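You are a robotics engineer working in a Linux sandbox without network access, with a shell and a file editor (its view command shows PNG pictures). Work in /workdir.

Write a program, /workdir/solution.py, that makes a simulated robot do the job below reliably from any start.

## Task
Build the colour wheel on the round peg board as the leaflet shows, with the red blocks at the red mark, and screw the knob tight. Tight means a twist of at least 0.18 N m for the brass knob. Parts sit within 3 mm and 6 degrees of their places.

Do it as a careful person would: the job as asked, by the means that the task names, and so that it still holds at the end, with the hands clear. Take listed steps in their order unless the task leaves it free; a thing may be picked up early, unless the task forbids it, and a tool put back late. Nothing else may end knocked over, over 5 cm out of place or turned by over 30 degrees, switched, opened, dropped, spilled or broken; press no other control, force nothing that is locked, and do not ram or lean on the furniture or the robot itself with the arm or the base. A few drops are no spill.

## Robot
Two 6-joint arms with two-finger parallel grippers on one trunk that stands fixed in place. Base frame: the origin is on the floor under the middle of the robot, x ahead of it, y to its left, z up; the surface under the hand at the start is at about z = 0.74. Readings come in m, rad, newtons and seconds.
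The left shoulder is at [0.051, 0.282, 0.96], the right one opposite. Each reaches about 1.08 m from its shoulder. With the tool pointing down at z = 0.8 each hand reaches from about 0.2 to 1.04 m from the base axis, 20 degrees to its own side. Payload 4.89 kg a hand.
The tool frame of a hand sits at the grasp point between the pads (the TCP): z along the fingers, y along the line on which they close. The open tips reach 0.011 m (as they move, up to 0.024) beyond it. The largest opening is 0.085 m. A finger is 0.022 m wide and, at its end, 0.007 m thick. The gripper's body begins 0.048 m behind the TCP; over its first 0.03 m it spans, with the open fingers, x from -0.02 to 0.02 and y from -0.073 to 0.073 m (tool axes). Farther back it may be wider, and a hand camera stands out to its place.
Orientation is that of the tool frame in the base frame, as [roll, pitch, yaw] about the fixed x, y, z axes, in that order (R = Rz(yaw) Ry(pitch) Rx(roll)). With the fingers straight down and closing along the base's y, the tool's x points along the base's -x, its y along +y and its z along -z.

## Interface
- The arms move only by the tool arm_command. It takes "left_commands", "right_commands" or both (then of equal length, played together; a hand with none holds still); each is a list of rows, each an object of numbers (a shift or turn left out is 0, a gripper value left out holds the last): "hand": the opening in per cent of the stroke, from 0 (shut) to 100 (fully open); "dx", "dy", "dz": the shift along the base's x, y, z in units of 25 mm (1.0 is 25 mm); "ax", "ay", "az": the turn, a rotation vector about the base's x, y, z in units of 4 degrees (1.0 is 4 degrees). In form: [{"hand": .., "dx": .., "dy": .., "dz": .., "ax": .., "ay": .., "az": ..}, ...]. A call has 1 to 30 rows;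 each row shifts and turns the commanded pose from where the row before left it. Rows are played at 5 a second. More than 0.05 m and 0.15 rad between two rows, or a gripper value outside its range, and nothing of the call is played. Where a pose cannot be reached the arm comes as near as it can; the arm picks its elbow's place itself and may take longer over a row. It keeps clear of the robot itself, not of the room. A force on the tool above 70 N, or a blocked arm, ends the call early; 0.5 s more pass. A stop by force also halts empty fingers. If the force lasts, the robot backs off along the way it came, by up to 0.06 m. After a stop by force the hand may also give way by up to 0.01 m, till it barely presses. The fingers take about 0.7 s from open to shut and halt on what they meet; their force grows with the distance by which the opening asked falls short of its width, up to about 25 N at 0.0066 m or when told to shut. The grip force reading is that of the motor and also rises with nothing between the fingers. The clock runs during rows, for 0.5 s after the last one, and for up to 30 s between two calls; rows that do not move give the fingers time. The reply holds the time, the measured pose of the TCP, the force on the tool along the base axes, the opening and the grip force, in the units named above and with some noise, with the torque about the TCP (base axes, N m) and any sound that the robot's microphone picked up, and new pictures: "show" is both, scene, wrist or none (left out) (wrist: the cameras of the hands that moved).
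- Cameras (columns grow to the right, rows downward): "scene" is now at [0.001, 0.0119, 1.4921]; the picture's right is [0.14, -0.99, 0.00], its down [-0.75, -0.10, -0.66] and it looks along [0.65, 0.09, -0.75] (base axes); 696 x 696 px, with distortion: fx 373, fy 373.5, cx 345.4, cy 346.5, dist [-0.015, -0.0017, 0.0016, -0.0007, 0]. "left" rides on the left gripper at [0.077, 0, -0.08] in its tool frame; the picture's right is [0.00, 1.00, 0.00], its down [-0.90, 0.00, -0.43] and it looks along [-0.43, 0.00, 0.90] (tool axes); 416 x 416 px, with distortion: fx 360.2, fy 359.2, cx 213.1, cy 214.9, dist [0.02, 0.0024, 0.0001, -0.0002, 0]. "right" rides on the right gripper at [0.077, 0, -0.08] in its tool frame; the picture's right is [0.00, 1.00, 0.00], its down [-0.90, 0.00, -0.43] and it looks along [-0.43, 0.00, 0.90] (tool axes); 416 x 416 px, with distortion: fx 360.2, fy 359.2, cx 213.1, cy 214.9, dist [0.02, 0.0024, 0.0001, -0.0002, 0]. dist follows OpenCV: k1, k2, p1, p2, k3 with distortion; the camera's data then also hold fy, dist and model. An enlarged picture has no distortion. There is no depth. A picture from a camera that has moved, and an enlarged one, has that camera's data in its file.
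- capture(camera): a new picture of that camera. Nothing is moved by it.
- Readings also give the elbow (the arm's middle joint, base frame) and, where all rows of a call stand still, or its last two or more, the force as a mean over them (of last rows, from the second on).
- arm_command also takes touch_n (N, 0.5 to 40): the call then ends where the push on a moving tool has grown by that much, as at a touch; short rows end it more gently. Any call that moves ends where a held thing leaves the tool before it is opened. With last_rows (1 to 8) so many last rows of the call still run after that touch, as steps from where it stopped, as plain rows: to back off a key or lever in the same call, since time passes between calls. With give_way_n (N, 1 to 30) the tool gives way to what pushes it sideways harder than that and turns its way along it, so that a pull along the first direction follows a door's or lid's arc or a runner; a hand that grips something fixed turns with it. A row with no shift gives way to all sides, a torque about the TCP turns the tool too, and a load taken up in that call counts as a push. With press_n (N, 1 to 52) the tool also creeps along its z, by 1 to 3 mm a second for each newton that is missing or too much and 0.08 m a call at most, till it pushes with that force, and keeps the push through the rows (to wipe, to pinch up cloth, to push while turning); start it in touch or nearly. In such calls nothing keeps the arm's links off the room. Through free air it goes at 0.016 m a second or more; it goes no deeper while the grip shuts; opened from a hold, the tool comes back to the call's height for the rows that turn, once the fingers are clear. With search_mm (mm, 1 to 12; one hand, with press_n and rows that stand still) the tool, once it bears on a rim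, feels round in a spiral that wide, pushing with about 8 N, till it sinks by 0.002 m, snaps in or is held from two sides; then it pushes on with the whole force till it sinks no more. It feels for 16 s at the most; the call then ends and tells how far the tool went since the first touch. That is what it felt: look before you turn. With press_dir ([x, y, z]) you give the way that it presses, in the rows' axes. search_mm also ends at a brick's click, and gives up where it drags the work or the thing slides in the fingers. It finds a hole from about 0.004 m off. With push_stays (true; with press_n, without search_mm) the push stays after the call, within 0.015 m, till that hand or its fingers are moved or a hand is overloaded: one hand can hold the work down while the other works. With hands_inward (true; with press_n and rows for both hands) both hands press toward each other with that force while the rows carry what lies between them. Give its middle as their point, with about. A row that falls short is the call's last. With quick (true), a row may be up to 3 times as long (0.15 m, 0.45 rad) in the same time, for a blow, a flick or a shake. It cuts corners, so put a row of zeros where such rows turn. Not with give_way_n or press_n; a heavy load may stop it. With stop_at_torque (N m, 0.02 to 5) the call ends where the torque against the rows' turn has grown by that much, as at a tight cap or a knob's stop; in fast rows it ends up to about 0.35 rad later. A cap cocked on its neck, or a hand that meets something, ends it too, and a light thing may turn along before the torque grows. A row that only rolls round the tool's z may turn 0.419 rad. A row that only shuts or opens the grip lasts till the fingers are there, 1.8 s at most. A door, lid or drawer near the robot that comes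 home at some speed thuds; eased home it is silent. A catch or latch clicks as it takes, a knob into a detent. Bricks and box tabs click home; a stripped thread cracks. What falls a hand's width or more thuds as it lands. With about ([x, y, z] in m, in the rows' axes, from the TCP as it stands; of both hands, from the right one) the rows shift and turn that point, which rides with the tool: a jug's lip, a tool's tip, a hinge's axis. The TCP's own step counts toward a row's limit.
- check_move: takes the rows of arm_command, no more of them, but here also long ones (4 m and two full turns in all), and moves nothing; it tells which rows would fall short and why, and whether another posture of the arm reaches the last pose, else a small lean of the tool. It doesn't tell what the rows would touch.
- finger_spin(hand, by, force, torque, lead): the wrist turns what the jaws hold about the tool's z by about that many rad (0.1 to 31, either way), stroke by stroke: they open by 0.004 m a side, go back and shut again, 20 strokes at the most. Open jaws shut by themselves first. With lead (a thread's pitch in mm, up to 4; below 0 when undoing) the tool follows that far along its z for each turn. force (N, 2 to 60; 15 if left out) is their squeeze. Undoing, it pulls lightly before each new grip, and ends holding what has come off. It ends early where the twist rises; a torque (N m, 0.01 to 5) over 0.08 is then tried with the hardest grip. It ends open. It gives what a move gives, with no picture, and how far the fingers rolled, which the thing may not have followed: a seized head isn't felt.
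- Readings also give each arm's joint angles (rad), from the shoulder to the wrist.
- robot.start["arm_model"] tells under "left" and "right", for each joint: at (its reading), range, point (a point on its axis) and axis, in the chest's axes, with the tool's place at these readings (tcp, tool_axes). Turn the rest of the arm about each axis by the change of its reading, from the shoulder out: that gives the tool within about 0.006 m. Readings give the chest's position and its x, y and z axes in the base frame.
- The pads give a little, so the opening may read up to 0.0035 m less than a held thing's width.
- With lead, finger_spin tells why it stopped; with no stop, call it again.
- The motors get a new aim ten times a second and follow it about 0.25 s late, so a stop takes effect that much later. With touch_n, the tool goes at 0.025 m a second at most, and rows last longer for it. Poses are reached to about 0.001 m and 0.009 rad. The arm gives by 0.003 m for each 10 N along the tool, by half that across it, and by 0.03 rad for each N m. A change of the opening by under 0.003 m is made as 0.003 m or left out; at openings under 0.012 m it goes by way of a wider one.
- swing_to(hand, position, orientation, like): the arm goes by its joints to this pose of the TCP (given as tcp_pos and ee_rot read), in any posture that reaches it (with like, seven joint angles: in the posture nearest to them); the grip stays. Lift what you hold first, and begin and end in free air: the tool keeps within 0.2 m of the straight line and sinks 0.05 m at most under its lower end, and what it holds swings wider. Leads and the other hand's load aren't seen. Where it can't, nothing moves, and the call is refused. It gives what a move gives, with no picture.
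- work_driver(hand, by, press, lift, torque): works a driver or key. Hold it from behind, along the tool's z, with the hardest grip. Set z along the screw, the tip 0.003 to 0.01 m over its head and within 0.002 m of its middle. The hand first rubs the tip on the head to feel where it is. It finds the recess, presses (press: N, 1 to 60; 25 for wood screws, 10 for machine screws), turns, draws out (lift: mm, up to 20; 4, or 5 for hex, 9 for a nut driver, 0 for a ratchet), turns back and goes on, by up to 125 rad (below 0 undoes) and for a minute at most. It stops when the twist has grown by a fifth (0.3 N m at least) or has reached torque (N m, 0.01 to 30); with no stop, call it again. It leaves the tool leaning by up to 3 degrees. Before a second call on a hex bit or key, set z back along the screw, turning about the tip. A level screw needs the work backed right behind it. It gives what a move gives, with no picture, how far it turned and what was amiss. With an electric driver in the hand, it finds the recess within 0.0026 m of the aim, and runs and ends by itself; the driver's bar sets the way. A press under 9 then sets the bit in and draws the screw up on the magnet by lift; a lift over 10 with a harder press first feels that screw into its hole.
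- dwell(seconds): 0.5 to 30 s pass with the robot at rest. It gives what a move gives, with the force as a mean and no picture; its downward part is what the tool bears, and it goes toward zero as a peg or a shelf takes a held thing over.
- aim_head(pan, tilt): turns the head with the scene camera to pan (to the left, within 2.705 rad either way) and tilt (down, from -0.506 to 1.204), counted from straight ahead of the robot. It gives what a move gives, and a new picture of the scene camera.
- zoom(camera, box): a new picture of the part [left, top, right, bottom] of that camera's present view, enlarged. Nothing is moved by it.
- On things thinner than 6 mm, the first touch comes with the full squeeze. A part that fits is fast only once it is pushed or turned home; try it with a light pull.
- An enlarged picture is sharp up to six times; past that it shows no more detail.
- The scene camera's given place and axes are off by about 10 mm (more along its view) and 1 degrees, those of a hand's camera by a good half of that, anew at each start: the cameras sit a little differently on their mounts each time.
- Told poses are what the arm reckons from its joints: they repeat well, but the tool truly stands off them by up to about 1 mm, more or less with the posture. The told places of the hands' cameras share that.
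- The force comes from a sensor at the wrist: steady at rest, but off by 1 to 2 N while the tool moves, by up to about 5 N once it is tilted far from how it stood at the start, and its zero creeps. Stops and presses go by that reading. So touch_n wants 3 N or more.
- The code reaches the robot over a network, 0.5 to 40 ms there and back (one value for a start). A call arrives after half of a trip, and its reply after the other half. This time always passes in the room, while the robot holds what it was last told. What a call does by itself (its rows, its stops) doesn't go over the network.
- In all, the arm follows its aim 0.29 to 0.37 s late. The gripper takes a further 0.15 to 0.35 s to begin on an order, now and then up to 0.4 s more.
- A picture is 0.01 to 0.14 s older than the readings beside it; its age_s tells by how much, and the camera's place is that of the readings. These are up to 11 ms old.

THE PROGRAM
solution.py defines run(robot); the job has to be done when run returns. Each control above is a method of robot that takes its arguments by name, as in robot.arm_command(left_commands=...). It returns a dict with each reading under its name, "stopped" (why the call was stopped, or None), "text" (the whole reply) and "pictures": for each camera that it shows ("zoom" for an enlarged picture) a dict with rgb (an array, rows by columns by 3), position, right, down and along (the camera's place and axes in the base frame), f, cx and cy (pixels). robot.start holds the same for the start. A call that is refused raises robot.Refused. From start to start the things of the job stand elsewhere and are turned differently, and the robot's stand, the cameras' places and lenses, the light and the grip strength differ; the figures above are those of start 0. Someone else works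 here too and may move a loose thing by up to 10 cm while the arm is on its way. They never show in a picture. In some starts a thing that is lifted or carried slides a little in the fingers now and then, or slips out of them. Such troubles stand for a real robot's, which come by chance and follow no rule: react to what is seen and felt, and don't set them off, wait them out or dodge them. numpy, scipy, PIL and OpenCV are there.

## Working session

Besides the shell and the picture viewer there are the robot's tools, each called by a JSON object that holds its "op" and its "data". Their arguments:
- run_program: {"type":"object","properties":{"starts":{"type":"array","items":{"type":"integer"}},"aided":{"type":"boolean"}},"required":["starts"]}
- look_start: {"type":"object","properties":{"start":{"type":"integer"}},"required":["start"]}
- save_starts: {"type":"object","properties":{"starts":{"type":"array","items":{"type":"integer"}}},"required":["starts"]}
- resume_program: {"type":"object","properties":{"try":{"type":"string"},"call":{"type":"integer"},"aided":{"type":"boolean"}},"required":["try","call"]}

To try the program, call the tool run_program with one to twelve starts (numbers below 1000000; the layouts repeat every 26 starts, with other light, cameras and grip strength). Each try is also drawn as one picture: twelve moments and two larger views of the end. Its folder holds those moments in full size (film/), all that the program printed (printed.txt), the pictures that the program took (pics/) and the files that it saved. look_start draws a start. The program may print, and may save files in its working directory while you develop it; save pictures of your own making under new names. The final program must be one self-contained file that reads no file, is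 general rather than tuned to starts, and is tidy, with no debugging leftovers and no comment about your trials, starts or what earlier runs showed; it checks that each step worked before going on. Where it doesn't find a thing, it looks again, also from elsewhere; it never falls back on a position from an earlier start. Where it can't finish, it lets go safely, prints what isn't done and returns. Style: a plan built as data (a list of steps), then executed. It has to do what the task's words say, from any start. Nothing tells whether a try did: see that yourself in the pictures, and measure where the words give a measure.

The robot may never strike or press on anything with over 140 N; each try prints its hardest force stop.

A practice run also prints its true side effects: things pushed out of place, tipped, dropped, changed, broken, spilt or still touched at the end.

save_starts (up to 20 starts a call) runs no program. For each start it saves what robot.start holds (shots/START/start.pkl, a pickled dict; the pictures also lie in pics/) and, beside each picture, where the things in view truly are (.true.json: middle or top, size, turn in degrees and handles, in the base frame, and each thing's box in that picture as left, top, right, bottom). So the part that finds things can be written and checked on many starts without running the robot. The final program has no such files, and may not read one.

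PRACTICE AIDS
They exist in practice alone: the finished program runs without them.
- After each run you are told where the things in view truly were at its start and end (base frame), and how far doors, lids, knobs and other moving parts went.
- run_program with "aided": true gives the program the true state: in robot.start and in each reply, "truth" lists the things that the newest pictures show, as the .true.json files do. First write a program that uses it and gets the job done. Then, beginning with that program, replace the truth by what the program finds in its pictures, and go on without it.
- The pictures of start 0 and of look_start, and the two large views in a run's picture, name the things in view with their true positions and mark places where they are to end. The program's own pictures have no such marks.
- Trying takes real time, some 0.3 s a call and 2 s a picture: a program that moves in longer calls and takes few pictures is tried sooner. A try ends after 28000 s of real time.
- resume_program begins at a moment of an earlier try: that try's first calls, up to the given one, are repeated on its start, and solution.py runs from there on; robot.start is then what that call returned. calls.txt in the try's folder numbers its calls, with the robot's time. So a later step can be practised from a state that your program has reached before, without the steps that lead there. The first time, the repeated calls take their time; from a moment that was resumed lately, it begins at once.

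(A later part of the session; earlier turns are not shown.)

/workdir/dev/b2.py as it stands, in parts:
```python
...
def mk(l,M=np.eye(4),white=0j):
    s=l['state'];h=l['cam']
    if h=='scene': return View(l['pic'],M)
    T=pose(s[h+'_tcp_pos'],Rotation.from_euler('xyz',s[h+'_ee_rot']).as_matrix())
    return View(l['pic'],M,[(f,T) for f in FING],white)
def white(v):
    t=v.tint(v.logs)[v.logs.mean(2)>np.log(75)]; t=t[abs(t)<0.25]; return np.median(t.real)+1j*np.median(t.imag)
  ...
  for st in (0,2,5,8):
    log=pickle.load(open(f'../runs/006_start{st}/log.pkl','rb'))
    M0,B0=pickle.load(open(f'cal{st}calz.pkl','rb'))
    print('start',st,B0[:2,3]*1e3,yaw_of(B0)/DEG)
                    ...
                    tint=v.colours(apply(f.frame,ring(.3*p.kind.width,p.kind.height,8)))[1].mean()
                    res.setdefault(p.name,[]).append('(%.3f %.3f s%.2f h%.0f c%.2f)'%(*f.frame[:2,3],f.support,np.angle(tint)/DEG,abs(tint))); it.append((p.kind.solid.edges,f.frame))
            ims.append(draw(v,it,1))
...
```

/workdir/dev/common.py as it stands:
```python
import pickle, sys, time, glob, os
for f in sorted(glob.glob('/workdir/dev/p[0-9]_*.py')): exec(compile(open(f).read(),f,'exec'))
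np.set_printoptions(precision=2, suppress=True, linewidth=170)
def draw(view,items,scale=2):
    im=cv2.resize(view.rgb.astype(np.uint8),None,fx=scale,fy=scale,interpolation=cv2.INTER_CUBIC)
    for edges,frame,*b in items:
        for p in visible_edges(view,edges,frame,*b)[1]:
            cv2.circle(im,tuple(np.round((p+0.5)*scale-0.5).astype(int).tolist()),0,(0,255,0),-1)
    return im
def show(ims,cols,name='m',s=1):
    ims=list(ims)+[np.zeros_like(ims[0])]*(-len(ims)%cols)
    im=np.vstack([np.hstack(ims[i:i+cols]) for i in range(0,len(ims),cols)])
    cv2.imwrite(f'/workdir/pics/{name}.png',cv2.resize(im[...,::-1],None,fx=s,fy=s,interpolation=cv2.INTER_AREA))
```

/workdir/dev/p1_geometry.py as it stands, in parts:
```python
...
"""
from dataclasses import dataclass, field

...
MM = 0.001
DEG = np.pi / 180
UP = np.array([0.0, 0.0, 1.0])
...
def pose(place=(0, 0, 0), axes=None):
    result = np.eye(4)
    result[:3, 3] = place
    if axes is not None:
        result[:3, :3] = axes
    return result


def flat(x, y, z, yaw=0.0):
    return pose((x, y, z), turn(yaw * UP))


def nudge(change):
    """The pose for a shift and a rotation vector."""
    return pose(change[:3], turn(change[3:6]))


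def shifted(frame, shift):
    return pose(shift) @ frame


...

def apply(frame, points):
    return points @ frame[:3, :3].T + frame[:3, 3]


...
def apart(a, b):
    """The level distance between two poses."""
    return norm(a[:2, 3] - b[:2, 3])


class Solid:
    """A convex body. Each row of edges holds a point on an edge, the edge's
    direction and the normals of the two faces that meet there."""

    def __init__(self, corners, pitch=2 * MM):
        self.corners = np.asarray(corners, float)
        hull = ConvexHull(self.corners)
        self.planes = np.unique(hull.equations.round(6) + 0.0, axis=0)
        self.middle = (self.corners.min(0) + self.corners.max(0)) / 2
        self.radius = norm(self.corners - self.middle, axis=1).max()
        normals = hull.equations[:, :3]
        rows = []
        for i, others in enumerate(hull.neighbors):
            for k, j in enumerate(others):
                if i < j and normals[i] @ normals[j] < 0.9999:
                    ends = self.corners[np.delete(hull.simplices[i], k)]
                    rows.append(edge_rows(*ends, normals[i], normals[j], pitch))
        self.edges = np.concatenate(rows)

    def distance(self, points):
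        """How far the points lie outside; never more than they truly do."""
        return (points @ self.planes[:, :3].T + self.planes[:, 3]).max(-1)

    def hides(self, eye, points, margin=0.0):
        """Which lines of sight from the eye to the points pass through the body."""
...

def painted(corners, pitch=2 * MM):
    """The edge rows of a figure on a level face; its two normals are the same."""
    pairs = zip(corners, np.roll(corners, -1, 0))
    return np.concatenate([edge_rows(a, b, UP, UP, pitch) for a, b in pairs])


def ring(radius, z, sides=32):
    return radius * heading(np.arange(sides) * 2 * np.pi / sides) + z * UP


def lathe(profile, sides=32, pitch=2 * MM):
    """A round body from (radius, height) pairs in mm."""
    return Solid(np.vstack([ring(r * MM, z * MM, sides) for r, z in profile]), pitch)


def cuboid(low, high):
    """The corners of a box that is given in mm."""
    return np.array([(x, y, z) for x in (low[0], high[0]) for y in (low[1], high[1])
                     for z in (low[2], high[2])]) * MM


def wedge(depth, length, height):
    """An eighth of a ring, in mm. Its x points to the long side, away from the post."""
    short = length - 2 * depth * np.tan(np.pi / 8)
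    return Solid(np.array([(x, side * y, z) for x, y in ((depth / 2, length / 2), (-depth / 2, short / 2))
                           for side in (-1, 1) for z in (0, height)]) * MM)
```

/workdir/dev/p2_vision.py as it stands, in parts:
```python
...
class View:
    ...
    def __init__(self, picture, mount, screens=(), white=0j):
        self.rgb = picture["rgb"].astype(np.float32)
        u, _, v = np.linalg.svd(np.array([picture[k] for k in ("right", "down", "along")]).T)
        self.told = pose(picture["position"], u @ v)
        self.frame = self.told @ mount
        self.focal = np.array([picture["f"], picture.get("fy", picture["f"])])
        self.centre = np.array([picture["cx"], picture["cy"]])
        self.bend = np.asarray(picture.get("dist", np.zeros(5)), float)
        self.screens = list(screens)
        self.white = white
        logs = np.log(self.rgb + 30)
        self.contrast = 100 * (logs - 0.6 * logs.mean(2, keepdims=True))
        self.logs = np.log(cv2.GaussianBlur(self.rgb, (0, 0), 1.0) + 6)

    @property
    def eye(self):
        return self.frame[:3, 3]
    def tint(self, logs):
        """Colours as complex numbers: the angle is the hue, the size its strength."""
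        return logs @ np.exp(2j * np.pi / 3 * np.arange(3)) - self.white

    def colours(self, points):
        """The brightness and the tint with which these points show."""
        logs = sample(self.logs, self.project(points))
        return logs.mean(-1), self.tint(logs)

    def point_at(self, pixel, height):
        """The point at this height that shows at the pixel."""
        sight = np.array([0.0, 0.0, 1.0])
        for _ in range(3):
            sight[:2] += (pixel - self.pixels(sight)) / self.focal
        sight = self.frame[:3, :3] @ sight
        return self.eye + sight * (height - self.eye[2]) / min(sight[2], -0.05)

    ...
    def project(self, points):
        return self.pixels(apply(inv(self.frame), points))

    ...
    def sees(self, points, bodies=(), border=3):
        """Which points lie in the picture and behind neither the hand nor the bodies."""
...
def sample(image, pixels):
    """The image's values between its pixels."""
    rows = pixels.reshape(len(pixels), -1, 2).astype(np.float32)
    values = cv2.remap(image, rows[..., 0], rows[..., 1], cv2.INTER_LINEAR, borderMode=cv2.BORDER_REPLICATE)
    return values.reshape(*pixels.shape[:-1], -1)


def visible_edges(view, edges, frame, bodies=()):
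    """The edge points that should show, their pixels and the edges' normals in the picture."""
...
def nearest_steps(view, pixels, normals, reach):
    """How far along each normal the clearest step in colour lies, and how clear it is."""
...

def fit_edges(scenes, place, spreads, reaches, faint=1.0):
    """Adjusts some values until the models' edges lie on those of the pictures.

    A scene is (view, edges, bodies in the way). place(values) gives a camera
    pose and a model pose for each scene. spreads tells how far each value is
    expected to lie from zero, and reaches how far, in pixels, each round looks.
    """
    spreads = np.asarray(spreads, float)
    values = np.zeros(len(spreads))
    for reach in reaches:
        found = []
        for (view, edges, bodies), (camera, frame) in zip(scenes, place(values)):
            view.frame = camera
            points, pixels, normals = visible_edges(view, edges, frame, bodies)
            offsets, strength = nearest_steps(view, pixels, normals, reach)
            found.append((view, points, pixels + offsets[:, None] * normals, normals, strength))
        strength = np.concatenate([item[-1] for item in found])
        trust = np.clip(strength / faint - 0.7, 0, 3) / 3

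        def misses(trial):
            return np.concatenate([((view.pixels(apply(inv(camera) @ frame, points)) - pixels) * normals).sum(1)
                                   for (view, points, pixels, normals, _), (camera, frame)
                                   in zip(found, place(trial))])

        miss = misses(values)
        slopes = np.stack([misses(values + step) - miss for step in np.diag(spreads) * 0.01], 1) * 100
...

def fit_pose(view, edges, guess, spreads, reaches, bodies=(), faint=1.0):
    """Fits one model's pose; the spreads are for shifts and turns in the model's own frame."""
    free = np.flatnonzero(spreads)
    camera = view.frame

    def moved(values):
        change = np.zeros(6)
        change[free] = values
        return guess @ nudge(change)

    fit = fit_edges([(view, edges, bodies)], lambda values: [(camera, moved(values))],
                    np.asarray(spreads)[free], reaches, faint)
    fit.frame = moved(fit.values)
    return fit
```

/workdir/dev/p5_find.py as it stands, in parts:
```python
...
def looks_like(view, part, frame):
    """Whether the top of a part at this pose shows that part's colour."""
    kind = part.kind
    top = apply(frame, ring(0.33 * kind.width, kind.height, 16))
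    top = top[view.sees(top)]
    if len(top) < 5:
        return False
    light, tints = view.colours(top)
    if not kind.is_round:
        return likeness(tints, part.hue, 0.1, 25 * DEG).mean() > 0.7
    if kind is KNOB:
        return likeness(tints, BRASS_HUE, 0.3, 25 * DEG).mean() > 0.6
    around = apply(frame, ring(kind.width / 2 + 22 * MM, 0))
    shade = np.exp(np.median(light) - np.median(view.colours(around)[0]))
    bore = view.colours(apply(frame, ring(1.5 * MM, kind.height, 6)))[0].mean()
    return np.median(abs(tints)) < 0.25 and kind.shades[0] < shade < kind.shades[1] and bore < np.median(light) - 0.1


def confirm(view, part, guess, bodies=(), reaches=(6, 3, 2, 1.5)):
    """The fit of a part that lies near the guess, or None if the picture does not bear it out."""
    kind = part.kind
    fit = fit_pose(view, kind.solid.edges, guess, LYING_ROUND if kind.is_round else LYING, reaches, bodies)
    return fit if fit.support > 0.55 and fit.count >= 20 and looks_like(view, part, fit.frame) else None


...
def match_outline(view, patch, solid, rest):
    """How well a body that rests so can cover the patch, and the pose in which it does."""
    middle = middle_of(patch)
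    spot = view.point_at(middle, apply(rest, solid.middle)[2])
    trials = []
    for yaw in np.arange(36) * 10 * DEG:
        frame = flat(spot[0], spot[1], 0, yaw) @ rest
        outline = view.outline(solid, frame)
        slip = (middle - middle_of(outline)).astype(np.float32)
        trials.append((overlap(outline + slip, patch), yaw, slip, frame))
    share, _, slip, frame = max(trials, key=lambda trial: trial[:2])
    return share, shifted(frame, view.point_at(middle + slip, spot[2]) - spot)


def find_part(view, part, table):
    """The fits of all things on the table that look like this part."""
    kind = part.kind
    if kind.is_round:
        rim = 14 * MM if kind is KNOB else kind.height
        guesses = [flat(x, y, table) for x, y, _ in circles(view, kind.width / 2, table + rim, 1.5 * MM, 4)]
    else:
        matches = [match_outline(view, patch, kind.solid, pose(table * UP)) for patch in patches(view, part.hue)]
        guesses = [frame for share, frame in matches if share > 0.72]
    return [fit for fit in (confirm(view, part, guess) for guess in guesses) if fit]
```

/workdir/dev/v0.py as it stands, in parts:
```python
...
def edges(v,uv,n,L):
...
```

View /workdir/pics/m.png

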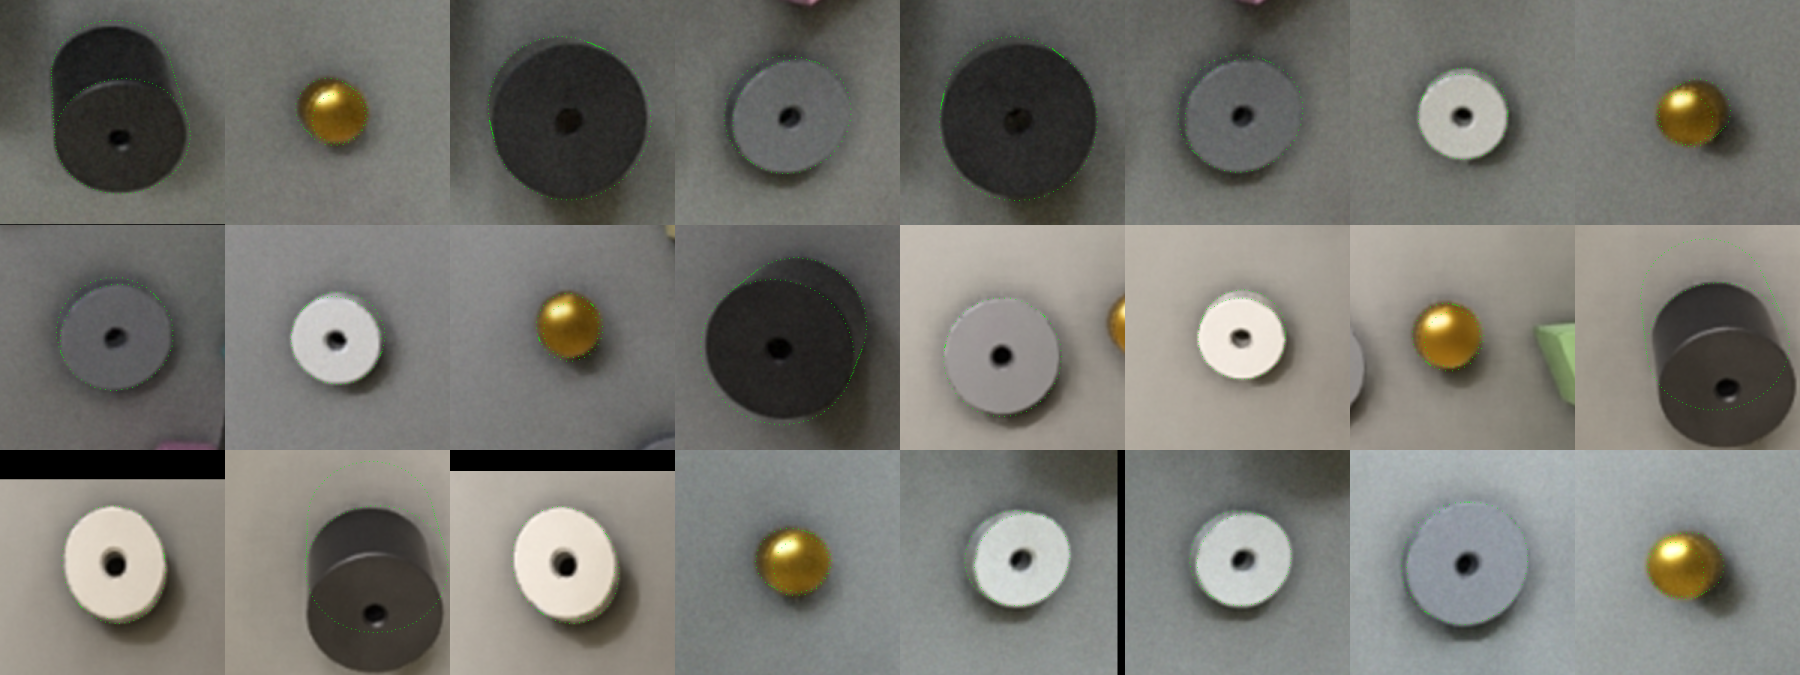

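```bash
cd /workdir/dev; python3 - <<'E'
s=open('p1_geometry.py').read()
s=s.replace('''def apply(frame, points):''','''def backed(tool, distance):
    """The tool pose drawn back along its fingers."""
    return tool @ pose(-distance * UP)


def apply(frame, points):''')
s=s.replace('''    """A convex body. Each row of edges holds a point on an edge, the edge's
    direction and the normals of the two faces that meet there."""
''','''    """A convex body. Each row of edges holds a point on an edge, the edge's direction
    and the normals of the two faces that meet there; skin holds points all over it."""
''')
s=s.replace('''        self.edges = np.concatenate(rows)

''','''        self.edges = np.concatenate(rows)
        spans = (np.linspace(a, b, 2 + int((b - a) / (4 * pitch)))
                 for a, b in zip(self.corners.min(0), self.corners.max(0)))
        grid = np.stack(np.meshgrid(*spans), -1).reshape(-1, 3)
        self.skin = np.vstack([self.edges[::2, 0], grid[abs(self.distance(grid)) < 0.1 * MM]])

''')
s=s.replace('''def painted(''','''def moved_edges(frame, edges):
    return edges @ frame[:3, :3].T + np.outer((1, 0, 0, 0), frame[:3, 3])


def painted(''')
s=s.replace("from dataclasses import dataclass, field","from dataclasses import dataclass")
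open('p1_geometry.py','w').write(s)

s=open('p2_vision.py').read()
s=s.replace('''        self.logs = np.log(cv2.GaussianBlur(self.rgb, (0, 0), 1.0) + 6)
''','''        self.logs = np.log(cv2.GaussianBlur(self.rgb, (0, 0), 1.0) + 6)
        slopes = np.diff(cv2.GaussianBlur(self.contrast, (0, 0), 1.0), axis=0)
        self.grain = max(1.0, 3 * np.median(norm(slopes, axis=-1)))
''')
s=s.replace("def fit_edges(scenes, place, spreads, reaches, faint=1.0):","def fit_edges(scenes, place, spreads, reaches):")
s=s.replace("normals, strength))\n        strength = np.concatenate([item[-1] for item in found])\n        trust = np.clip(strength / faint - 0.7, 0, 3) / 3","normals, strength / view.grain))\n        trust = np.clip(np.concatenate([item[-1] for item in found]) - 0.7, 0, 3) / 3")
s=s[:s.index('def fit_pose(')]+'''def fit_pose(view, edges, guess, spreads, reaches, bodies=(), pivot=None):
    """Fits one model's pose. The spreads are for shifts and turns in the pivot's frame, or its own."""
    free = np.flatnonzero(spreads)
    camera = view.frame
    pivot = guess if pivot is None else pivot

    def moved(values):
        change = np.zeros(6)
        change[free] = values
        return pivot @ nudge(change) @ inv(pivot) @ guess

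    fit = fit_edges([(view, edges, bodies)], lambda values: [(camera, moved(values))],
                    np.asarray(spreads)[free], reaches)
    fit.frame = moved(fit.values)
    return fit
'''
open('p2_vision.py','w').write(s)
E
cat > p3_things.py <<'E'


# ---------------------------------------------------------------- the kit

TABLE_GUESS = 0.74
BOARD_RADIUS = 120 * MM
BOARD_HEIGHT = 20 * MM
POST_HEIGHT = 80 * MM

# The board's frame lies on its top at the post, with x toward the red mark.
BOARD = lathe([(120, -20), (120, -2), (118, 0)], sides=36, pitch=3 * MM)
POST = lathe([(4, 0), (4, 78), (2.8, 80)], sides=12)
PEG = Solid(np.vstack([cuboid((-9, -5, 0), (9, 5, 6.5)), cuboid((-7.5, -3.5, 7), (7.5, 3.5, 8))]))
MARK = np.array([(101, 0, 0), (114, -26, 0), (117, 0, 0), (114, 26, 0)]) * MM
RIM_AND_MARK = np.concatenate([BOARD.edges[np.isclose(BOARD.edges[:, 0, 2], -2 * MM)], painted(MARK, MM)])
PEG_TOP = PEG.edges[PEG.edges[:, 0, 2] > 6.4 * MM]
WOOD_HUE = 42 * DEG


@dataclass(eq=False)
class Kind:
    """A shape of part; its frame lies in the middle of its underside."""
    solid: Solid
    floor: float            # how near to its underside the fingertips may come
    strengths: tuple        # the range of its colour's strength
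    shades: tuple = None    # for a bored part, the range of its brightness against the table's
    is_round: bool = True

    def __post_init__(self):
        self.width, _, self.height = np.ptp(self.solid.corners, axis=0)
        self.top_edges = self.solid.edges[np.isclose(self.solid.edges[:, 0, 2], self.height)]


DEEP = Kind(wedge(36, 82, 18), 9.5 * MM, strengths=(0.5, 9), is_round=False)
PALE = Kind(wedge(32, 50, 31), 21.5 * MM, strengths=(0.17, 0.72), is_round=False)
HUB = Kind(lathe([(28, 0), (28, 44)]), 34 * MM, strengths=(0, 0.25), shades=(0, 0.7))
GREY = Kind(lathe([(24, 0), (24, 11)]), 2.5 * MM, strengths=(0, 0.25), shades=(0.65, 1.25))
WHITE = Kind(lathe([(19, 0), (19, 11)]), 2.5 * MM, strengths=(0, 0.25), shades=(1.15, 9))
KNOB = Kind(lathe([(13, 0), (13, 14), (11, 17), (5, 19)]), 4 * MM, strengths=(0.75, 9))

# The leaflet's colours, anticlockwise from the red mark, with their hues in degrees.
WHEEL = {"red": 4, "orange": 35, "yellow": 55, "green": 108, "teal": 181, "blue": 218, "purple": 270, "pink": 321}
RINGS = {"deep": (DEEP, 82 * MM), "pale": (PALE, 46 * MM)}
STACK = {"black hub": (HUB, 0), "grey disc": (GREY, 0), "white disc": (WHITE, 0), "brass knob": (KNOB, 49)}


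@dataclass(eq=False)
class Part:
    name: str
    kind: Kind
    hue: float
    seat: np.ndarray            # its place in the board's frame
    frame: np.ndarray = None    # where it lies loose, if that is known
    seated: bool = False


def kit():
    parts = [Part(f"{shade} {colour} block", kind, hue * DEG, flat(0, 0, 0, k * np.pi / 4) @ pose((radius, 0, 0)))
             for shade, (kind, radius) in RINGS.items() for k, (colour, hue) in enumerate(WHEEL.items())]
    level = 0.0
    for name, (kind, hue) in STACK.items():
        parts.append(Part(name, kind, hue * DEG, pose(level * UP)))
        level += kind.height
    return parts
E
rm p4_hand.py p5_find.py
cat > p4_find.py <<'E'


# ---------------------------------------------------------------- finding things in a picture

def level_grid(low, high, z, pitch):
    x, y = np.meshgrid(np.arange(low[0], high[0], pitch), np.arange(low[1], high[1], pitch), indexing="ij")
    return np.stack([x, y, np.full_like(x, z)], -1)


def of_hue(tints, hue, strengths, width=20 * DEG):
    """Which tints are of this hue and strength."""
    near = abs(np.angle(tints * np.exp(-1j * hue))) < width
    return near & (abs(tints) > strengths[0]) & (abs(tints) < strengths[1])


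def white_of(view, points):
    """The camera's colour cast, from points most of which lie on the grey table."""
    tints = view.colours(points[view.sees(points)])[1] + view.white
    tints = tints[abs(tints) <= np.percentile(abs(tints), 70)]
    return np.median(tints.real) + 1j * np.median(tints.imag)


def find_board(view, z, seated=()):
    """The board's rough pose, from its round wooden rim, the red mark and the blocks on it."""
    pitch = 3 * MM
    grid = level_grid((0.4, -0.8), (1.3, 0.8), z, pitch)
    wood = of_hue(view.colours(grid)[1], WOOD_HUE, (0.3, 0.95), 15 * DEG) - 0.3
    wood = wood * view.sees(grid.reshape(-1, 3)).reshape(wood.shape)
    out = norm(np.mgrid[-50:51, -50:51], axis=0) * pitch - BOARD_RADIUS
    inner, outer = (out < 0) & (out > -15 * MM), (out > 0) & (out < 24 * MM)
    score = cv2.filter2D(wood, -1, inner / inner.sum() - outer / outer.sum(), borderType=cv2.BORDER_CONSTANT)
    if score.max() < 0.45:
        return None
    middle = grid[np.unravel_index(score.argmax(), score.shape)]
    probes = [((x * MM, y * MM, 0), WHEEL["red"] * DEG) for x in (102, 107, 112, 117) for y in (-10, 0, 10)]
    probes += [(part.seat[:3, 3] + part.kind.height * UP, part.hue) for part in seated if not part.kind.is_round] * 3
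    spots, hues = (np.array(column) for column in zip(*probes))
    yaws = np.arange(180) * 2 * DEG
    tints = view.colours(np.array([apply(flat(*middle, yaw), spots) for yaw in yaws]))[1]
    votes = ndimage.uniform_filter1d(of_hue(tints, hues, (0.2, 9)).sum(1) * 1.0, 7, mode="wrap")
    return flat(*middle, np.angle(np.exp(1j * yaws[votes >= 0.85 * votes.max()]).sum()))


def looks_like(view, part, frame, bodies=()):
    """Whether the top of a part at this pose shows that part's colour."""
    kind = part.kind
    top = apply(frame, ring(0.33 * kind.width, kind.height, 16))
    top = top[view.sees(top, bodies)]
    if len(top) < 4:
        return False
    light, tints = view.colours(top)
    if kind.shades is None:
        return of_hue(tints, part.hue, kind.strengths, 14 * DEG).mean() > 0.55
    around = apply(frame, ring(kind.width / 2 + 22 * MM, 0))
    shade = np.exp(np.median(light) - np.median(view.colours(around)[0]))
    return np.median(abs(tints)) < kind.strengths[1] and kind.shades[0] < shade < kind.shades[1]


def confirm(view, part, guess, bodies=(), reaches=(7, 4, 2, 1.5)):
    """The fit of a part that lies near the guess, or None if the picture does not bear it out."""
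    kind = part.kind
    spreads = (8 * MM, 8 * MM, 0, 0, 0, 0 if kind.is_round else 10 * DEG)
    fit = fit_pose(view, kind.solid.edges, guess, spreads, reaches, bodies)
    sure = fit.support > (0.45 if kind.is_round else 0.65) and fit.count >= 20
    return fit if sure and looks_like(view, part, fit.frame, bodies) else None


def bores(view):
    """The pixels of small dark spots."""
    light = view.logs.mean(2)
    depth = cv2.GaussianBlur(cv2.morphologyEx(light, cv2.MORPH_BLACKHAT, np.ones((25, 25))), (0, 0), 2.5)
    spots, count = ndimage.label(depth > 0.35)
    labels = np.arange(1, count + 1)
    middles = ndimage.center_of_mass(depth, spots, labels)
    sizes = [[side.stop - side.start for side in box] for box in ndimage.find_objects(spots)]
    return [np.array(middle[::-1]) for middle, size in zip(middles, sizes) if 4 < max(size) < min(2 * min(size), 32)]


def patches(view, part):
    """The outlines of the well filled patches of about this part's colour."""
    mask = of_hue(view.tint(view.logs), part.hue, (0.8 * part.kind.strengths[0], 9), 16 * DEG).astype(np.uint8)
    mask = cv2.morphologyEx(mask, cv2.MORPH_OPEN, np.ones((3, 3)))
    for contour in cv2.findContours(mask, cv2.RETR_EXTERNAL, cv2.CHAIN_APPROX_SIMPLE)[0]:
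        hull = cv2.convexHull(contour).astype(np.float32)
        if cv2.contourArea(contour) > max(100, 0.75 * cv2.contourArea(hull)):
            yield hull[:, 0]


def middle_of(outline):
    moments = cv2.moments(outline)
    return np.array([moments["m10"], moments["m01"]]) / moments["m00"]


def overlap(a, b):
    common = cv2.intersectConvexConvex(a, b)[0]
    return common / (cv2.contourArea(a) + cv2.contourArea(b) - common)


def match_outline(view, patch, solid, rest):
    """How well a body that rests so can cover the patch, and the pose in which it does."""
    middle = middle_of(patch)
    spot = view.point_at(middle, apply(rest, solid.middle)[2])
    trials = []
    for yaw in np.arange(36) * 10 * DEG:
        frame = flat(spot[0], spot[1], 0, yaw) @ rest
        outline = view.outline(solid, frame)
        slip = (middle - middle_of(outline)).astype(np.float32)
        trials.append((overlap(outline + slip, patch), yaw, slip, frame))
    share, _, slip, frame = max(trials, key=lambda trial: trial[:2])
    return share, shifted(frame, view.point_at(middle + slip, spot[2]) - spot)


def in_sight(view, part, frame, bodies=()):
    """The share of a part that the picture can show."""
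    return view.sees(apply(frame, part.kind.solid.corners), bodies).mean()


def find_part(view, part, level):
    """The fits of all things on the table that look like this part."""
    kind = part.kind
    if kind.shades is None:
        matches = [match_outline(view, patch, kind.solid, pose(level * UP)) for patch in patches(view, part)]
        guesses = [frame for share, frame in matches if share > 0.72]
    else:
        guesses = [flat(*view.point_at(pixel, level + kind.height)[:2], level) for pixel in bores(view)]
        guesses = [guess for guess in guesses if looks_like(view, part, guess)]
    return [fit for fit in (confirm(view, part, guess) for guess in guesses if in_sight(view, part, guess) > 0.8) if fit]
E
sed -i 's/^def white(v):/def white(v):/' b2.py; python3 b2.py | cut -c1-170 | awk '/start|\||s$|MISSING|hub|disc|knob|orange|yellow/'
```

```text
start 0 [853.6 179.1] -178.25944856739943
-7 11 0 | -7 11 0 | -4 2 0 | -1 2 0 | -4 5 0 | 2 2 -2 | 2 2 0 | None | -1 2 -2 | -1 5 2 | -4 2 0 | -1 -1 0 | -4 2 0 0.7s
1.7s
   deep orange MISSING
   deep yellow (0.928 0.498 s0.77 h56 c2.45) (0.928 0.501 s0.70 h56 c2.45)
   pale red bl MISSING
   pale orange MISSING
   pale yellow MISSING
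   pale teal b MISSING
   black hub (0.871 -0.309 s0.74 h36 c0.09) (0.876 -0.310 s0.96 h-28 c0.02) (0.876 -0.309 s0.96 h-27 c0.02)
   grey disc (0.897 -0.211 s0.76 h-123 c0.05) (0.897 -0.210 s0.70 h-131 c0.05)
   white disc (0.733 -0.123 s0.88 h19 c0.02)
   brass knob (0.725 -0.232 s0.59 h49 c1.32) (0.726 -0.228 s0.65 h49 c1.25)
start 2 [839.55  11.45] 179.72897637254385
-14 -4 -1 | -14 -4 0 | 4 2 0 | 4 2 0 | 4 2 0 | 4 -1 0 | 1 -4 0 | 1 -4 -5 | 1 -4 -1 | 4 2 0 | 1 5 0 | -2 2 0 | 1 5 0 0.7s
1.6s
   deep orange (0.738 0.210 s0.99 h36 c1.58)
   deep yellow MISSING
   pale orange MISSING
   pale yellow (0.626 -0.265 s0.99 h52 c0.40) (0.627 -0.260 s0.75 h54 c0.35)
   pale teal b MISSING
   black hub (0.917 -0.419 s0.91 h35 c0.05) (0.917 -0.419 s0.90 h27 c0.04)
   grey disc (0.745 -0.270 s0.81 h-124 c0.03)
   white disc (0.716 -0.412 s0.81 h-65 c0.00)
   brass knob (0.675 -0.318 s0.54 h49 c1.28)
start 5 [861.89  46.87] 0.5597176841084517
6 11 2 | 3 8 3 | 0 11 0 | 0 11 -1 | 0 8 -1 | 9 5 -1 | 6 -7 -1 | None | 9 2 -1 | 3 11 -1 | -9 5 1 | -12 -4 -1 | -9 8 -1 0.7s
1.6s
   deep orange (0.717 0.244 s0.85 h38 c1.58)
   deep yellow MISSING
   deep teal b MISSING
   deep purple MISSING
   pale red bl MISSING
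   pale orange (0.882 -0.125 s0.93 h36 c0.48)
   pale yellow (0.694 -0.092 s0.98 h52 c0.40)
   pale teal b MISSING
   black hub (1.021 -0.296 s0.82 h30 c0.06) (1.021 -0.296 s0.79 h32 c0.07)
   grey disc (0.678 -0.335 s0.51 h-125 c0.06)
   white disc (0.762 -0.378 s0.87 h-122 c0.02) (0.765 -0.380 s0.84 h-2 c0.01) (0.765 -0.379 s0.78 h-127 c0.01)
   brass knob (0.664 -0.278 s0.49 h50 c1.26)
start 8 [832.   175.61] -179.357053316903
-9 -10 -1 | -12 -13 -1 | -6 5 1 | -0 5 1 | None | 3 5 0 | 6 2 1 | None | -0 2 -1 | -3 5 1 | -9 -1 0 | -0 -4 0 | -6 2 1 0.6s
1.6s
   deep orange (0.768 0.356 s0.85 h28 c1.05)
   deep yellow (0.954 0.530 s0.93 h56 c2.50)
   pale red bl MISSING
   pale orange MISSING
   pale yellow (0.685 -0.103 s0.88 h52 c0.39)
   pale teal b MISSING
   black hub (0.797 -0.186 s0.77 h-1 c0.02)
   grey disc (0.655 -0.003 s0.88 h-129 c0.06)
   white disc (0.883 -0.206 s0.94 h10 c0.01) (0.883 -0.207 s0.93 h-17 c0.01)
   brass knob (0.683 -0.231 s0.72 h49 c1.28) (0.685 -0.235 s0.79 h49 c1.16)
```

```bash
cd /workdir/dev; cat > b3.py <<'E'
from b2 import *
for st,names in ((0,['deep orange','pale yellow']),(2,['pale teal','pale orange']),(5,['deep yellow','pale teal','deep teal','deep purple']),(8,['pale teal'])):
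    log=pickle.load(open(f'../runs/006_start{st}/log.pkl','rb'))
    M0,B0=pickle.load(open(f'cal{st}calz.pkl','rb'))
    for i,l in enumerate([l for l in log if l['tag']=='survey']):
        v=mk(l,M0 if l['cam']=='left' else np.eye(4)); v.white=white(v)
        for p in kit():
            if p.name[:-6] not in names: continue
            for pa in patches(v,p):
                sh,fr=match_outline(v,pa,p.kind.solid,pose(.74*UP))
                if sh<0.6: continue
                f=fit_pose(v,p.kind.solid.edges,fr,(8*MM,8*MM,0,0,0,10*DEG),(7,4,2,1.5))
                t=v.colours(apply(f.frame,ring(.01,p.kind.height,8)))[1].mean()
                print(st,i,p.name,'%.3f %.3f'%tuple(fr[:2,3]),'iou %.2f sight %.2f sup %.2f'%(sh,in_sight(v,p,fr),f.support),looks_like(v,p,f.frame),'h%.0f c%.2f'%(np.angle(t)/DEG,abs(t)))
E
python3 b3.py
```

```text
0 0 deep orange block 0.737 0.360 iou 0.83 sight 0.25 sup 0.73 True h36 c1.66
0 2 pale yellow block 1.115 0.403 iou 0.69 sight 0.88 sup 0.48 True h46 c0.21
0 2 pale yellow block 1.111 0.606 iou 0.71 sight 0.00 sup 0.00 False h47 c0.27
0 3 deep orange block 0.798 0.256 iou 0.71 sight 0.00 sup 0.00 False h41 c0.47
0 3 deep orange block 0.736 0.363 iou 0.91 sight 0.75 sup 0.92 True h35 c1.53
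0 3 pale yellow block 0.923 0.502 iou 0.62 sight 0.75 sup 0.66 False h55 c2.02
0 3 pale yellow block 0.913 0.606 iou 0.74 sight 0.00 sup 0.00 False h46 c0.30
0 3 pale yellow block 0.795 0.261 iou 0.71 sight 0.00 sup 0.00 False h41 c0.48
0 7 pale yellow block 0.642 -0.117 iou 0.70 sight 1.00 sup 1.00 True h52 c0.41
2 1 pale teal block 0.849 0.353 iou 0.69 sight 0.88 sup 0.33 False h-178 c1.21
2 3 pale orange block 0.560 0.327 iou 0.64 sight 0.88 sup 0.30 True h39 c0.21
2 3 pale teal block 0.845 0.363 iou 0.65 sight 0.88 sup 0.47 False h-178 c1.14
2 4 pale orange block 0.922 -0.228 iou 0.67 sight 0.38 sup 1.00 False h34 c0.56
2 4 pale orange block 0.561 -0.233 iou 0.74 sight 0.75 sup 0.60 True h39 c0.19
2 4 pale teal block 0.743 -0.196 iou 0.94 sight 0.50 sup 0.94 True h179 c0.41
2 5 pale orange block 0.937 -0.224 iou 0.87 sight 0.38 sup 0.99 True h34 c0.50
2 6 pale orange block 0.937 -0.224 iou 0.87 sight 0.75 sup 1.00 True h35 c0.49
2 6 pale teal block 0.752 -0.201 iou 0.66 sight 0.50 sup 0.57 True h178 c0.41
2 7 pale orange block 0.922 -0.218 iou 0.65 sight 0.25 sup 0.26 True h34 c0.54
2 7 pale orange block 0.561 -0.057 iou 0.68 sight 1.00 sup 0.37 True h39 c0.21
2 7 pale teal block 0.743 -0.192 iou 0.94 sight 0.75 sup 0.98 True h179 c0.41
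5 0 deep purple block 0.745 0.353 iou 0.73 sight 0.62 sup 0.63 True h-86 c0.83
5 0 pale teal block 0.870 0.355 iou 0.60 sight 0.00 sup 0.00 False h-179 c0.71
5 1 deep yellow block 0.971 0.328 iou 0.93 sight 0.75 sup 0.97 True h56 c2.44
5 2 deep yellow block 0.972 0.329 iou 0.95 sight 0.50 sup 0.86 False h56 c2.07
5 2 deep teal block 0.876 0.385 iou 0.97 sight 1.00 sup 0.54 True h-178 c1.15
5 2 deep purple block 0.749 0.362 iou 0.62 sight 0.50 sup 0.72 True h-92 c0.59
5 3 deep teal block 0.875 0.385 iou 0.95 sight 0.75 sup 0.66 True h-178 c1.18
5 3 deep purple block 0.745 0.361 iou 0.94 sight 0.75 sup 0.97 True h-87 c0.80
5 4 pale teal block 0.735 -0.197 iou 0.97 sight 0.62 sup 0.97 True h179 c0.38
5 7 pale teal block 0.736 -0.193 iou 0.97 sight 0.75 sup 0.91 True h-180 c0.39
8 0 pale teal block 0.738 0.021 iou 0.78 sight 0.38 sup 0.98 True h-179 c0.42
8 3 pale teal block 0.857 0.533 iou 0.60 sight 1.00 sup 0.48 False h-179 c0.99
8 7 pale teal block 0.743 0.015 iou 0.90 sight 0.75 sup 1.00 True h-179 c0.41
```

```bash
cd /workdir/dev; cat > b3.py <<'E'
from b2 import *
ims=[]
for st,names in ((5,['deep teal','deep orange','deep blue']),(0,['deep yellow'])):
    log=pickle.load(open(f'../runs/006_start{st}/log.pkl','rb'))
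    M0,B0=pickle.load(open(f'cal{st}calz.pkl','rb'))
    for i,l in enumerate([l for l in log if l['tag']=='survey']):
        v=mk(l,M0 if l['cam']=='left' else np.eye(4)); v.white=white(v); v.screens=[]
        for p in kit():
            if p.name[:-6] not in names: continue
            for pa in patches(v,p):
                sh,fr=match_outline(v,pa,p.kind.solid,pose(.74*UP))
                if sh<0.85: continue
                f=fit_pose(v,p.kind.solid.edges,fr,(8*MM,8*MM,0,0,0,10*DEG),(7,4,2,1.5))
                print(st,i,p.name,'iou %.2f sup %.2f'%(sh,f.support),f.values*(1e3,1e3,57))
                pts,px,n=visible_edges(v,p.kind.solid.edges,f.frame); o,s=nearest_steps(v,px,n,1.5)
                S=5;im=cv2.resize(v.rgb.astype(np.uint8),None,fx=S,fy=S,interpolation=cv2.INTER_CUBIC)
                for a,b,c,d in zip(px,n,o,s):
                    cv2.circle(im,tuple(np.round((a+.5)*S-.5).astype(int).tolist()),1,(0,255,0) if abs(c)<1 and d>v.grain else (255,0,0),-1)
                u=(v.project(apply(f.frame,p.kind.solid.middle))*S).astype(int); im=cv2.copyMakeBorder(im,300,300,300,300,0); ims.append(im[u[1]:u[1]+600,u[0]:u[0]+600])
show(ims,3,s=0.8)
E
python3 b3.py
```

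```text
5 0 deep orange block iou 0.93 sup 0.85 [-0.34 -0.13 -2.5 ]
5 2 deep teal block iou 0.97 sup 0.54 [-0.45 -1.19 -1.06]
5 3 deep teal block iou 0.95 sup 0.66 [-0.75  1.2  -0.91]
5 3 deep blue block iou 0.92 sup 0.79 [ 0.76 -0.09 -3.35]
0 2 deep yellow block iou 0.88 sup 0.77 [-0.33 -0.02 -3.76]
0 3 deep yellow block iou 0.91 sup 0.70 [ 2.59 -1.31  6.49]
```

View /workdir/pics/m.png

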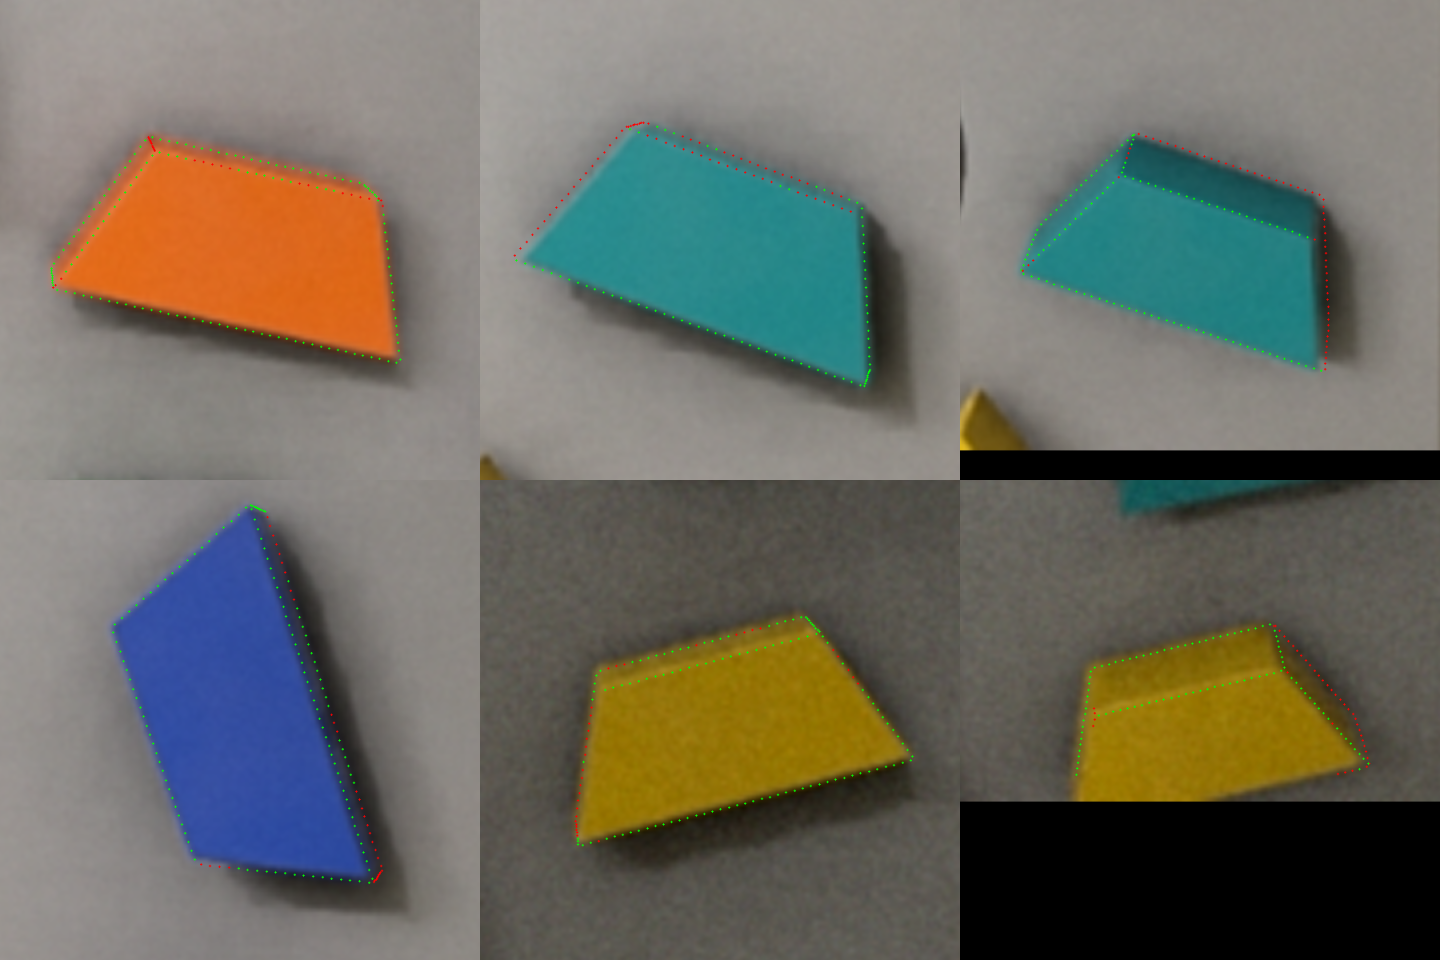

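```bash
cd /workdir/dev; cat > b4.py <<'E'
from b2 import *
obs={DEEP:[],PALE:[]}
for st in (0,2,5,8):
    log=pickle.load(open(f'../runs/006_start{st}/log.pkl','rb'))
    M0,B0=pickle.load(open(f'cal{st}calz.pkl','rb'))
    for l in log:
        if l['cam']!='left' or l['tag']=='grip': continue
        v=mk(l,M0); v.white=white(v)
        for p in kit()[:16]:
            for pa in patches(v,p):
                sh,fr=match_outline(v,pa,p.kind.solid,pose((B0[2,3]-.02)*UP))
                if sh>0.85 and in_sight(v,p,fr)>0.9 and looks_like(v,p,fr): obs[p.kind].append((v,fr))
for kind,d0 in ((DEEP,[36,80,18]),(PALE,[32,50,31])):
    print(len(obs[kind]))
    d=np.array(d0,float)
    for it in range(2):
        S=wedge(*d); res=[]
        for v,fr in obs[kind]:
            fr=fit_pose(v,S.edges,fr,(8*MM,8*MM,0,0,0,10*DEG),(7,4,2)).frame; c=v.frame
            f=fit_edges([(v,S.edges,())],lambda q:[(c,fr@flat(q[0],q[1],0,q[2])@np.diag([1+q[3],1+q[4],1+q[5],1]))],[.003,.003,.05,.05,.05,.1],(3,2,1.5,1.5))
            res.append([*(d*(1+f.values[3:])),f.support])
        res=np.array(res); print(np.median(res,0),np.percentile(res,75,axis=0)-np.percentile(res,25,axis=0)); d=np.median(res,0)[:3]
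E
python3 b4.py
```

```text
30
[35.98 80.8  18.06  0.93] [0.46 0.81 0.59 0.12]
[35.97 80.76 18.06  0.93] [0.56 0.99 0.66 0.13]
2
[31.79 50.27 31.49  0.98] [0.   0.18 0.15 0.01]
[31.7  50.13 31.73  0.98] [0.03 0.14 0.25 0.01]
```

```bash
cd /workdir/dev; sed -i 's/wedge(36, 82, 18)/wedge(36, 80.8, 18)/' p3_things.py
sed -i 's/if share > 0.72\]/if share > 0.62]/; s/fit.support > (0.45 if kind.is_round else 0.65)/fit.support > (0.45 if kind.is_round else 0.7)/; s/in_sight(view, part, guess) > 0.8/in_sight(view, part, guess) > 0.7/' p4_find.py
cat > p5_world.py <<'E'


# ---------------------------------------------------------------- what is known of the table

BOARD_PLAY = (2 * MM, 2 * MM, 0.7 * MM, 0, 0, DEG)
SEAT_PLAY = (0.5 * MM, 0.5 * MM, 4 * MM, 4 * DEG, 4 * DEG, 2 * DEG)
LOW_CLUTTER = 0.09
TALL_CLUTTER = 0.3


class World:
    """The board, the parts, the bare table and the things on it that are no part of the job."""

    def __init__(self):
        self.level = TABLE_GUESS
        self.board = None
        self.parts = kit()
        self.clutter = np.zeros((0, 3))
        self.bare = np.zeros((0, 3))

    def named(self, name):
        return next(part for part in self.parts if part.name == name)

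    def seated(self):
        return [part for part in self.parts if part.seated]

    def loose(self):
        return [part for part in self.parts if not part.seated and part.frame is not None]

    def lost(self, but=None):
        return [part for part in self.parts if not part.seated and part.frame is None and part is not but]

    def free_pegs(self):
        return [part.seat for part in self.parts if not part.seated and not part.kind.is_round]

    def bodies(self, but=None):
        """The post and the parts, as pairs of solid and pose."""
        placed = [(part, self.board @ part.seat) for part in self.seated()] + [(p, p.frame) for p in self.loose()]
        return [(POST, self.board)] + [(part.kind.solid, frame) for part, frame in placed if part is not but]

    def cloud(self, but=None):
        """Points on everything that a hand must keep clear of."""
        bodies = self.bodies(but) + [(BOARD, self.board)] + [(PEG, self.board @ seat) for seat in self.free_pegs()]
        return np.vstack([self.clutter] + [apply(frame, solid.skin) for solid, frame in bodies])

    def board_edges(self, but=None):
        pegs = [moved_edges(seat, PEG_TOP) for seat in self.free_pegs() if but is None or seat is not but.seat]
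        tops = [moved_edges(part.seat, part.kind.top_edges[::2]) for part in self.seated() if part is not but]
        return np.concatenate([RIM_AND_MARK, *pegs, *tops])

    def track_board(self, view, but=None, reaches=(6, 3, 2, 1.5)):
        """Corrects the board's pose from a picture, and tells whether the picture bears it out."""
        guess = pose((*self.board[:2, 3], self.level + BOARD_HEIGHT), self.board[:3, :3])
        fit = fit_pose(view, self.board_edges(but), guess, BOARD_PLAY, reaches, self.bodies())
        found = fit.support > 0.5 and fit.count >= 60
        if found:
            self.board = fit.frame
        return found

    def seat_error(self, view, part):
        """How far a picture shows the part to be from its seat, or None if it does not show it there."""
        seat, bodies = self.board @ part.seat, self.bodies(part)
        fit = fit_pose(view, part.kind.solid.edges, seat, SEAT_PLAY, (9, 5, 3, 2, 1.5), bodies)
        if fit.support < 0.45 or fit.count < 20:
            return None
        corners = part.kind.solid.corners
        return abs(apply(fit.frame, corners) - apply(seat, corners))[:, 2].max()

    def has_room(self, part, frame):
        """Whether a part could be lying there: on the table, and not inside another thing."""
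        middle = apply(frame, part.kind.solid.middle)
        on_table = norm(self.bare[:, :2] - middle[:2], axis=1).min() < 0.02
        inside = any(solid.distance(apply(inv(other), middle)) < 5 * MM for solid, other in self.bodies(part))
        return on_table and not inside and apart(frame, self.board) > BOARD_RADIUS

    def observe(self, view, held=None):
        """Corrects the loose parts that a picture shows, and looks in it for the lost ones."""
        for part in self.loose():
            bodies = self.bodies(part)
            if in_sight(view, part, part.frame, bodies) > 0.7:
                fit = confirm(view, part, part.frame, bodies)
                if fit or not looks_like(view, part, part.frame, bodies):
                    part.frame = fit and fit.frame
        for part in self.lost(held):
            fits = [fit for fit in find_part(view, part, self.level) if self.has_room(part, fit.frame)]
            if fits:
                part.frame = max(fits, key=lambda fit: fit.support).frame

    def chart(self, view):
        """Finds the bare table in a picture from the head, and how high the rest may stand."""
        free = self.bare_pixels(view)
        grid = level_grid((0.3, -0.9), (1.35, 0.9), self.level, 0.015).reshape(-1, 3)
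        table = cv2.erode(cv2.fillConvexPoly(0 * free, cv2.convexHull(cv2.findNonZero(free)), 1), np.ones((9, 9)))
        grid = grid[(sample(table, view.project(grid))[:, 0] > 0) & view.sees(grid)]
        heights = np.arange(0, TALL_CLUTTER, 0.015)
        columns = grid[:, None] + heights[:, None] * UP
        solid = np.cumsum(sample(free, view.project(columns))[..., 0], axis=1) == 0
        self.bare = grid[~solid[:, 0]]
        self.clutter = columns[solid & (solid[:, -1:] | (heights <= LOW_CLUTTER))]

    def bare_pixels(self, view):
        """The pixels that show the grey table or the kit, as far as they join up with the board."""
        light = cv2.GaussianBlur(view.logs.mean(2), (0, 0), 1.0)
        free = ((abs(view.tint(view.logs)) < 0.14) & (norm(np.gradient(light), axis=0) < 0.022)).astype(np.uint8)
        known = np.zeros_like(free)
        for solid, frame in self.bodies() + [(BOARD, self.board)]:
            cv2.fillConvexPoly(known, view.outline(solid, frame).round().astype(np.int32), 1)
        regions = ndimage.label(cv2.morphologyEx(free, cv2.MORPH_OPEN, np.ones((3, 3)))
                                | cv2.dilate(known, np.ones((11, 11))))[0]
        column, row = view.project(self.board[:3, 3]).round().astype(int)
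        return cv2.morphologyEx((regions == regions[row, column]).astype(np.uint8), cv2.MORPH_CLOSE, np.ones((9, 9)))
E
cat > b5.py <<'E'
from b2 import *
ims=[]
for st in (0,2,5,8):
    log=pickle.load(open(f'../runs/006_start{st}/log.pkl','rb'))
    for tag in ('full','zoom'):
        v=mk([l for l in log if l['tag']==tag][0]); w=World()
        v.white=white_of(v,level_grid((.65,-.4),(1,.4),.74,.01).reshape(-1,3))
        w.board=find_board(v,.76); t=time.time(); w.chart(v); print(time.time()-t,len(w.clutter),v.white)
        im=v.rgb.astype(np.uint8).copy(); im[w.bare_pixels(v)>0,1]+=50
        top=np.zeros((696,696,3),np.uint8)
        for p in w.bare: cv2.circle(top,(int(348-p[1]*380),int(600-(p[0]-.3)*380)),2,(60,60,60),-1)
        for p in w.clutter[np.argsort(w.clutter[:,2])]: cv2.circle(top,(int(348-p[1]*380),int(600-(p[0]-.3)*380)),2,(255,int(255-850*(p[2]-.74)),0),-1)
        ims+=[im,top]
show(ims,4,s=0.65)
E
python3 b5.py
```

```text
0.0466310977935791 24381 (0.018278479576109508+0.042385092458264495j)
0.07320880889892578 13129 (0.01812791824340687+0.04168121391214541j)
0.027429819107055664 21181 (0.11920022964477406+0.08377249024511424j)
0.05122995376586914 11552 (0.11825978755950795+0.08353297745148036j)
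0.03151249885559082 22273 (0.039503812789916104+0.04257360554497858j)
0.033971548080444336 14494 (0.03963589668273837+0.042374975107499324j)
0.033937692642211914 16595 (0.03784549236297474+0.03275254862325605j)
0.03785586357116699 14661 (0.035520672798155406+0.0308779480599779j)
```

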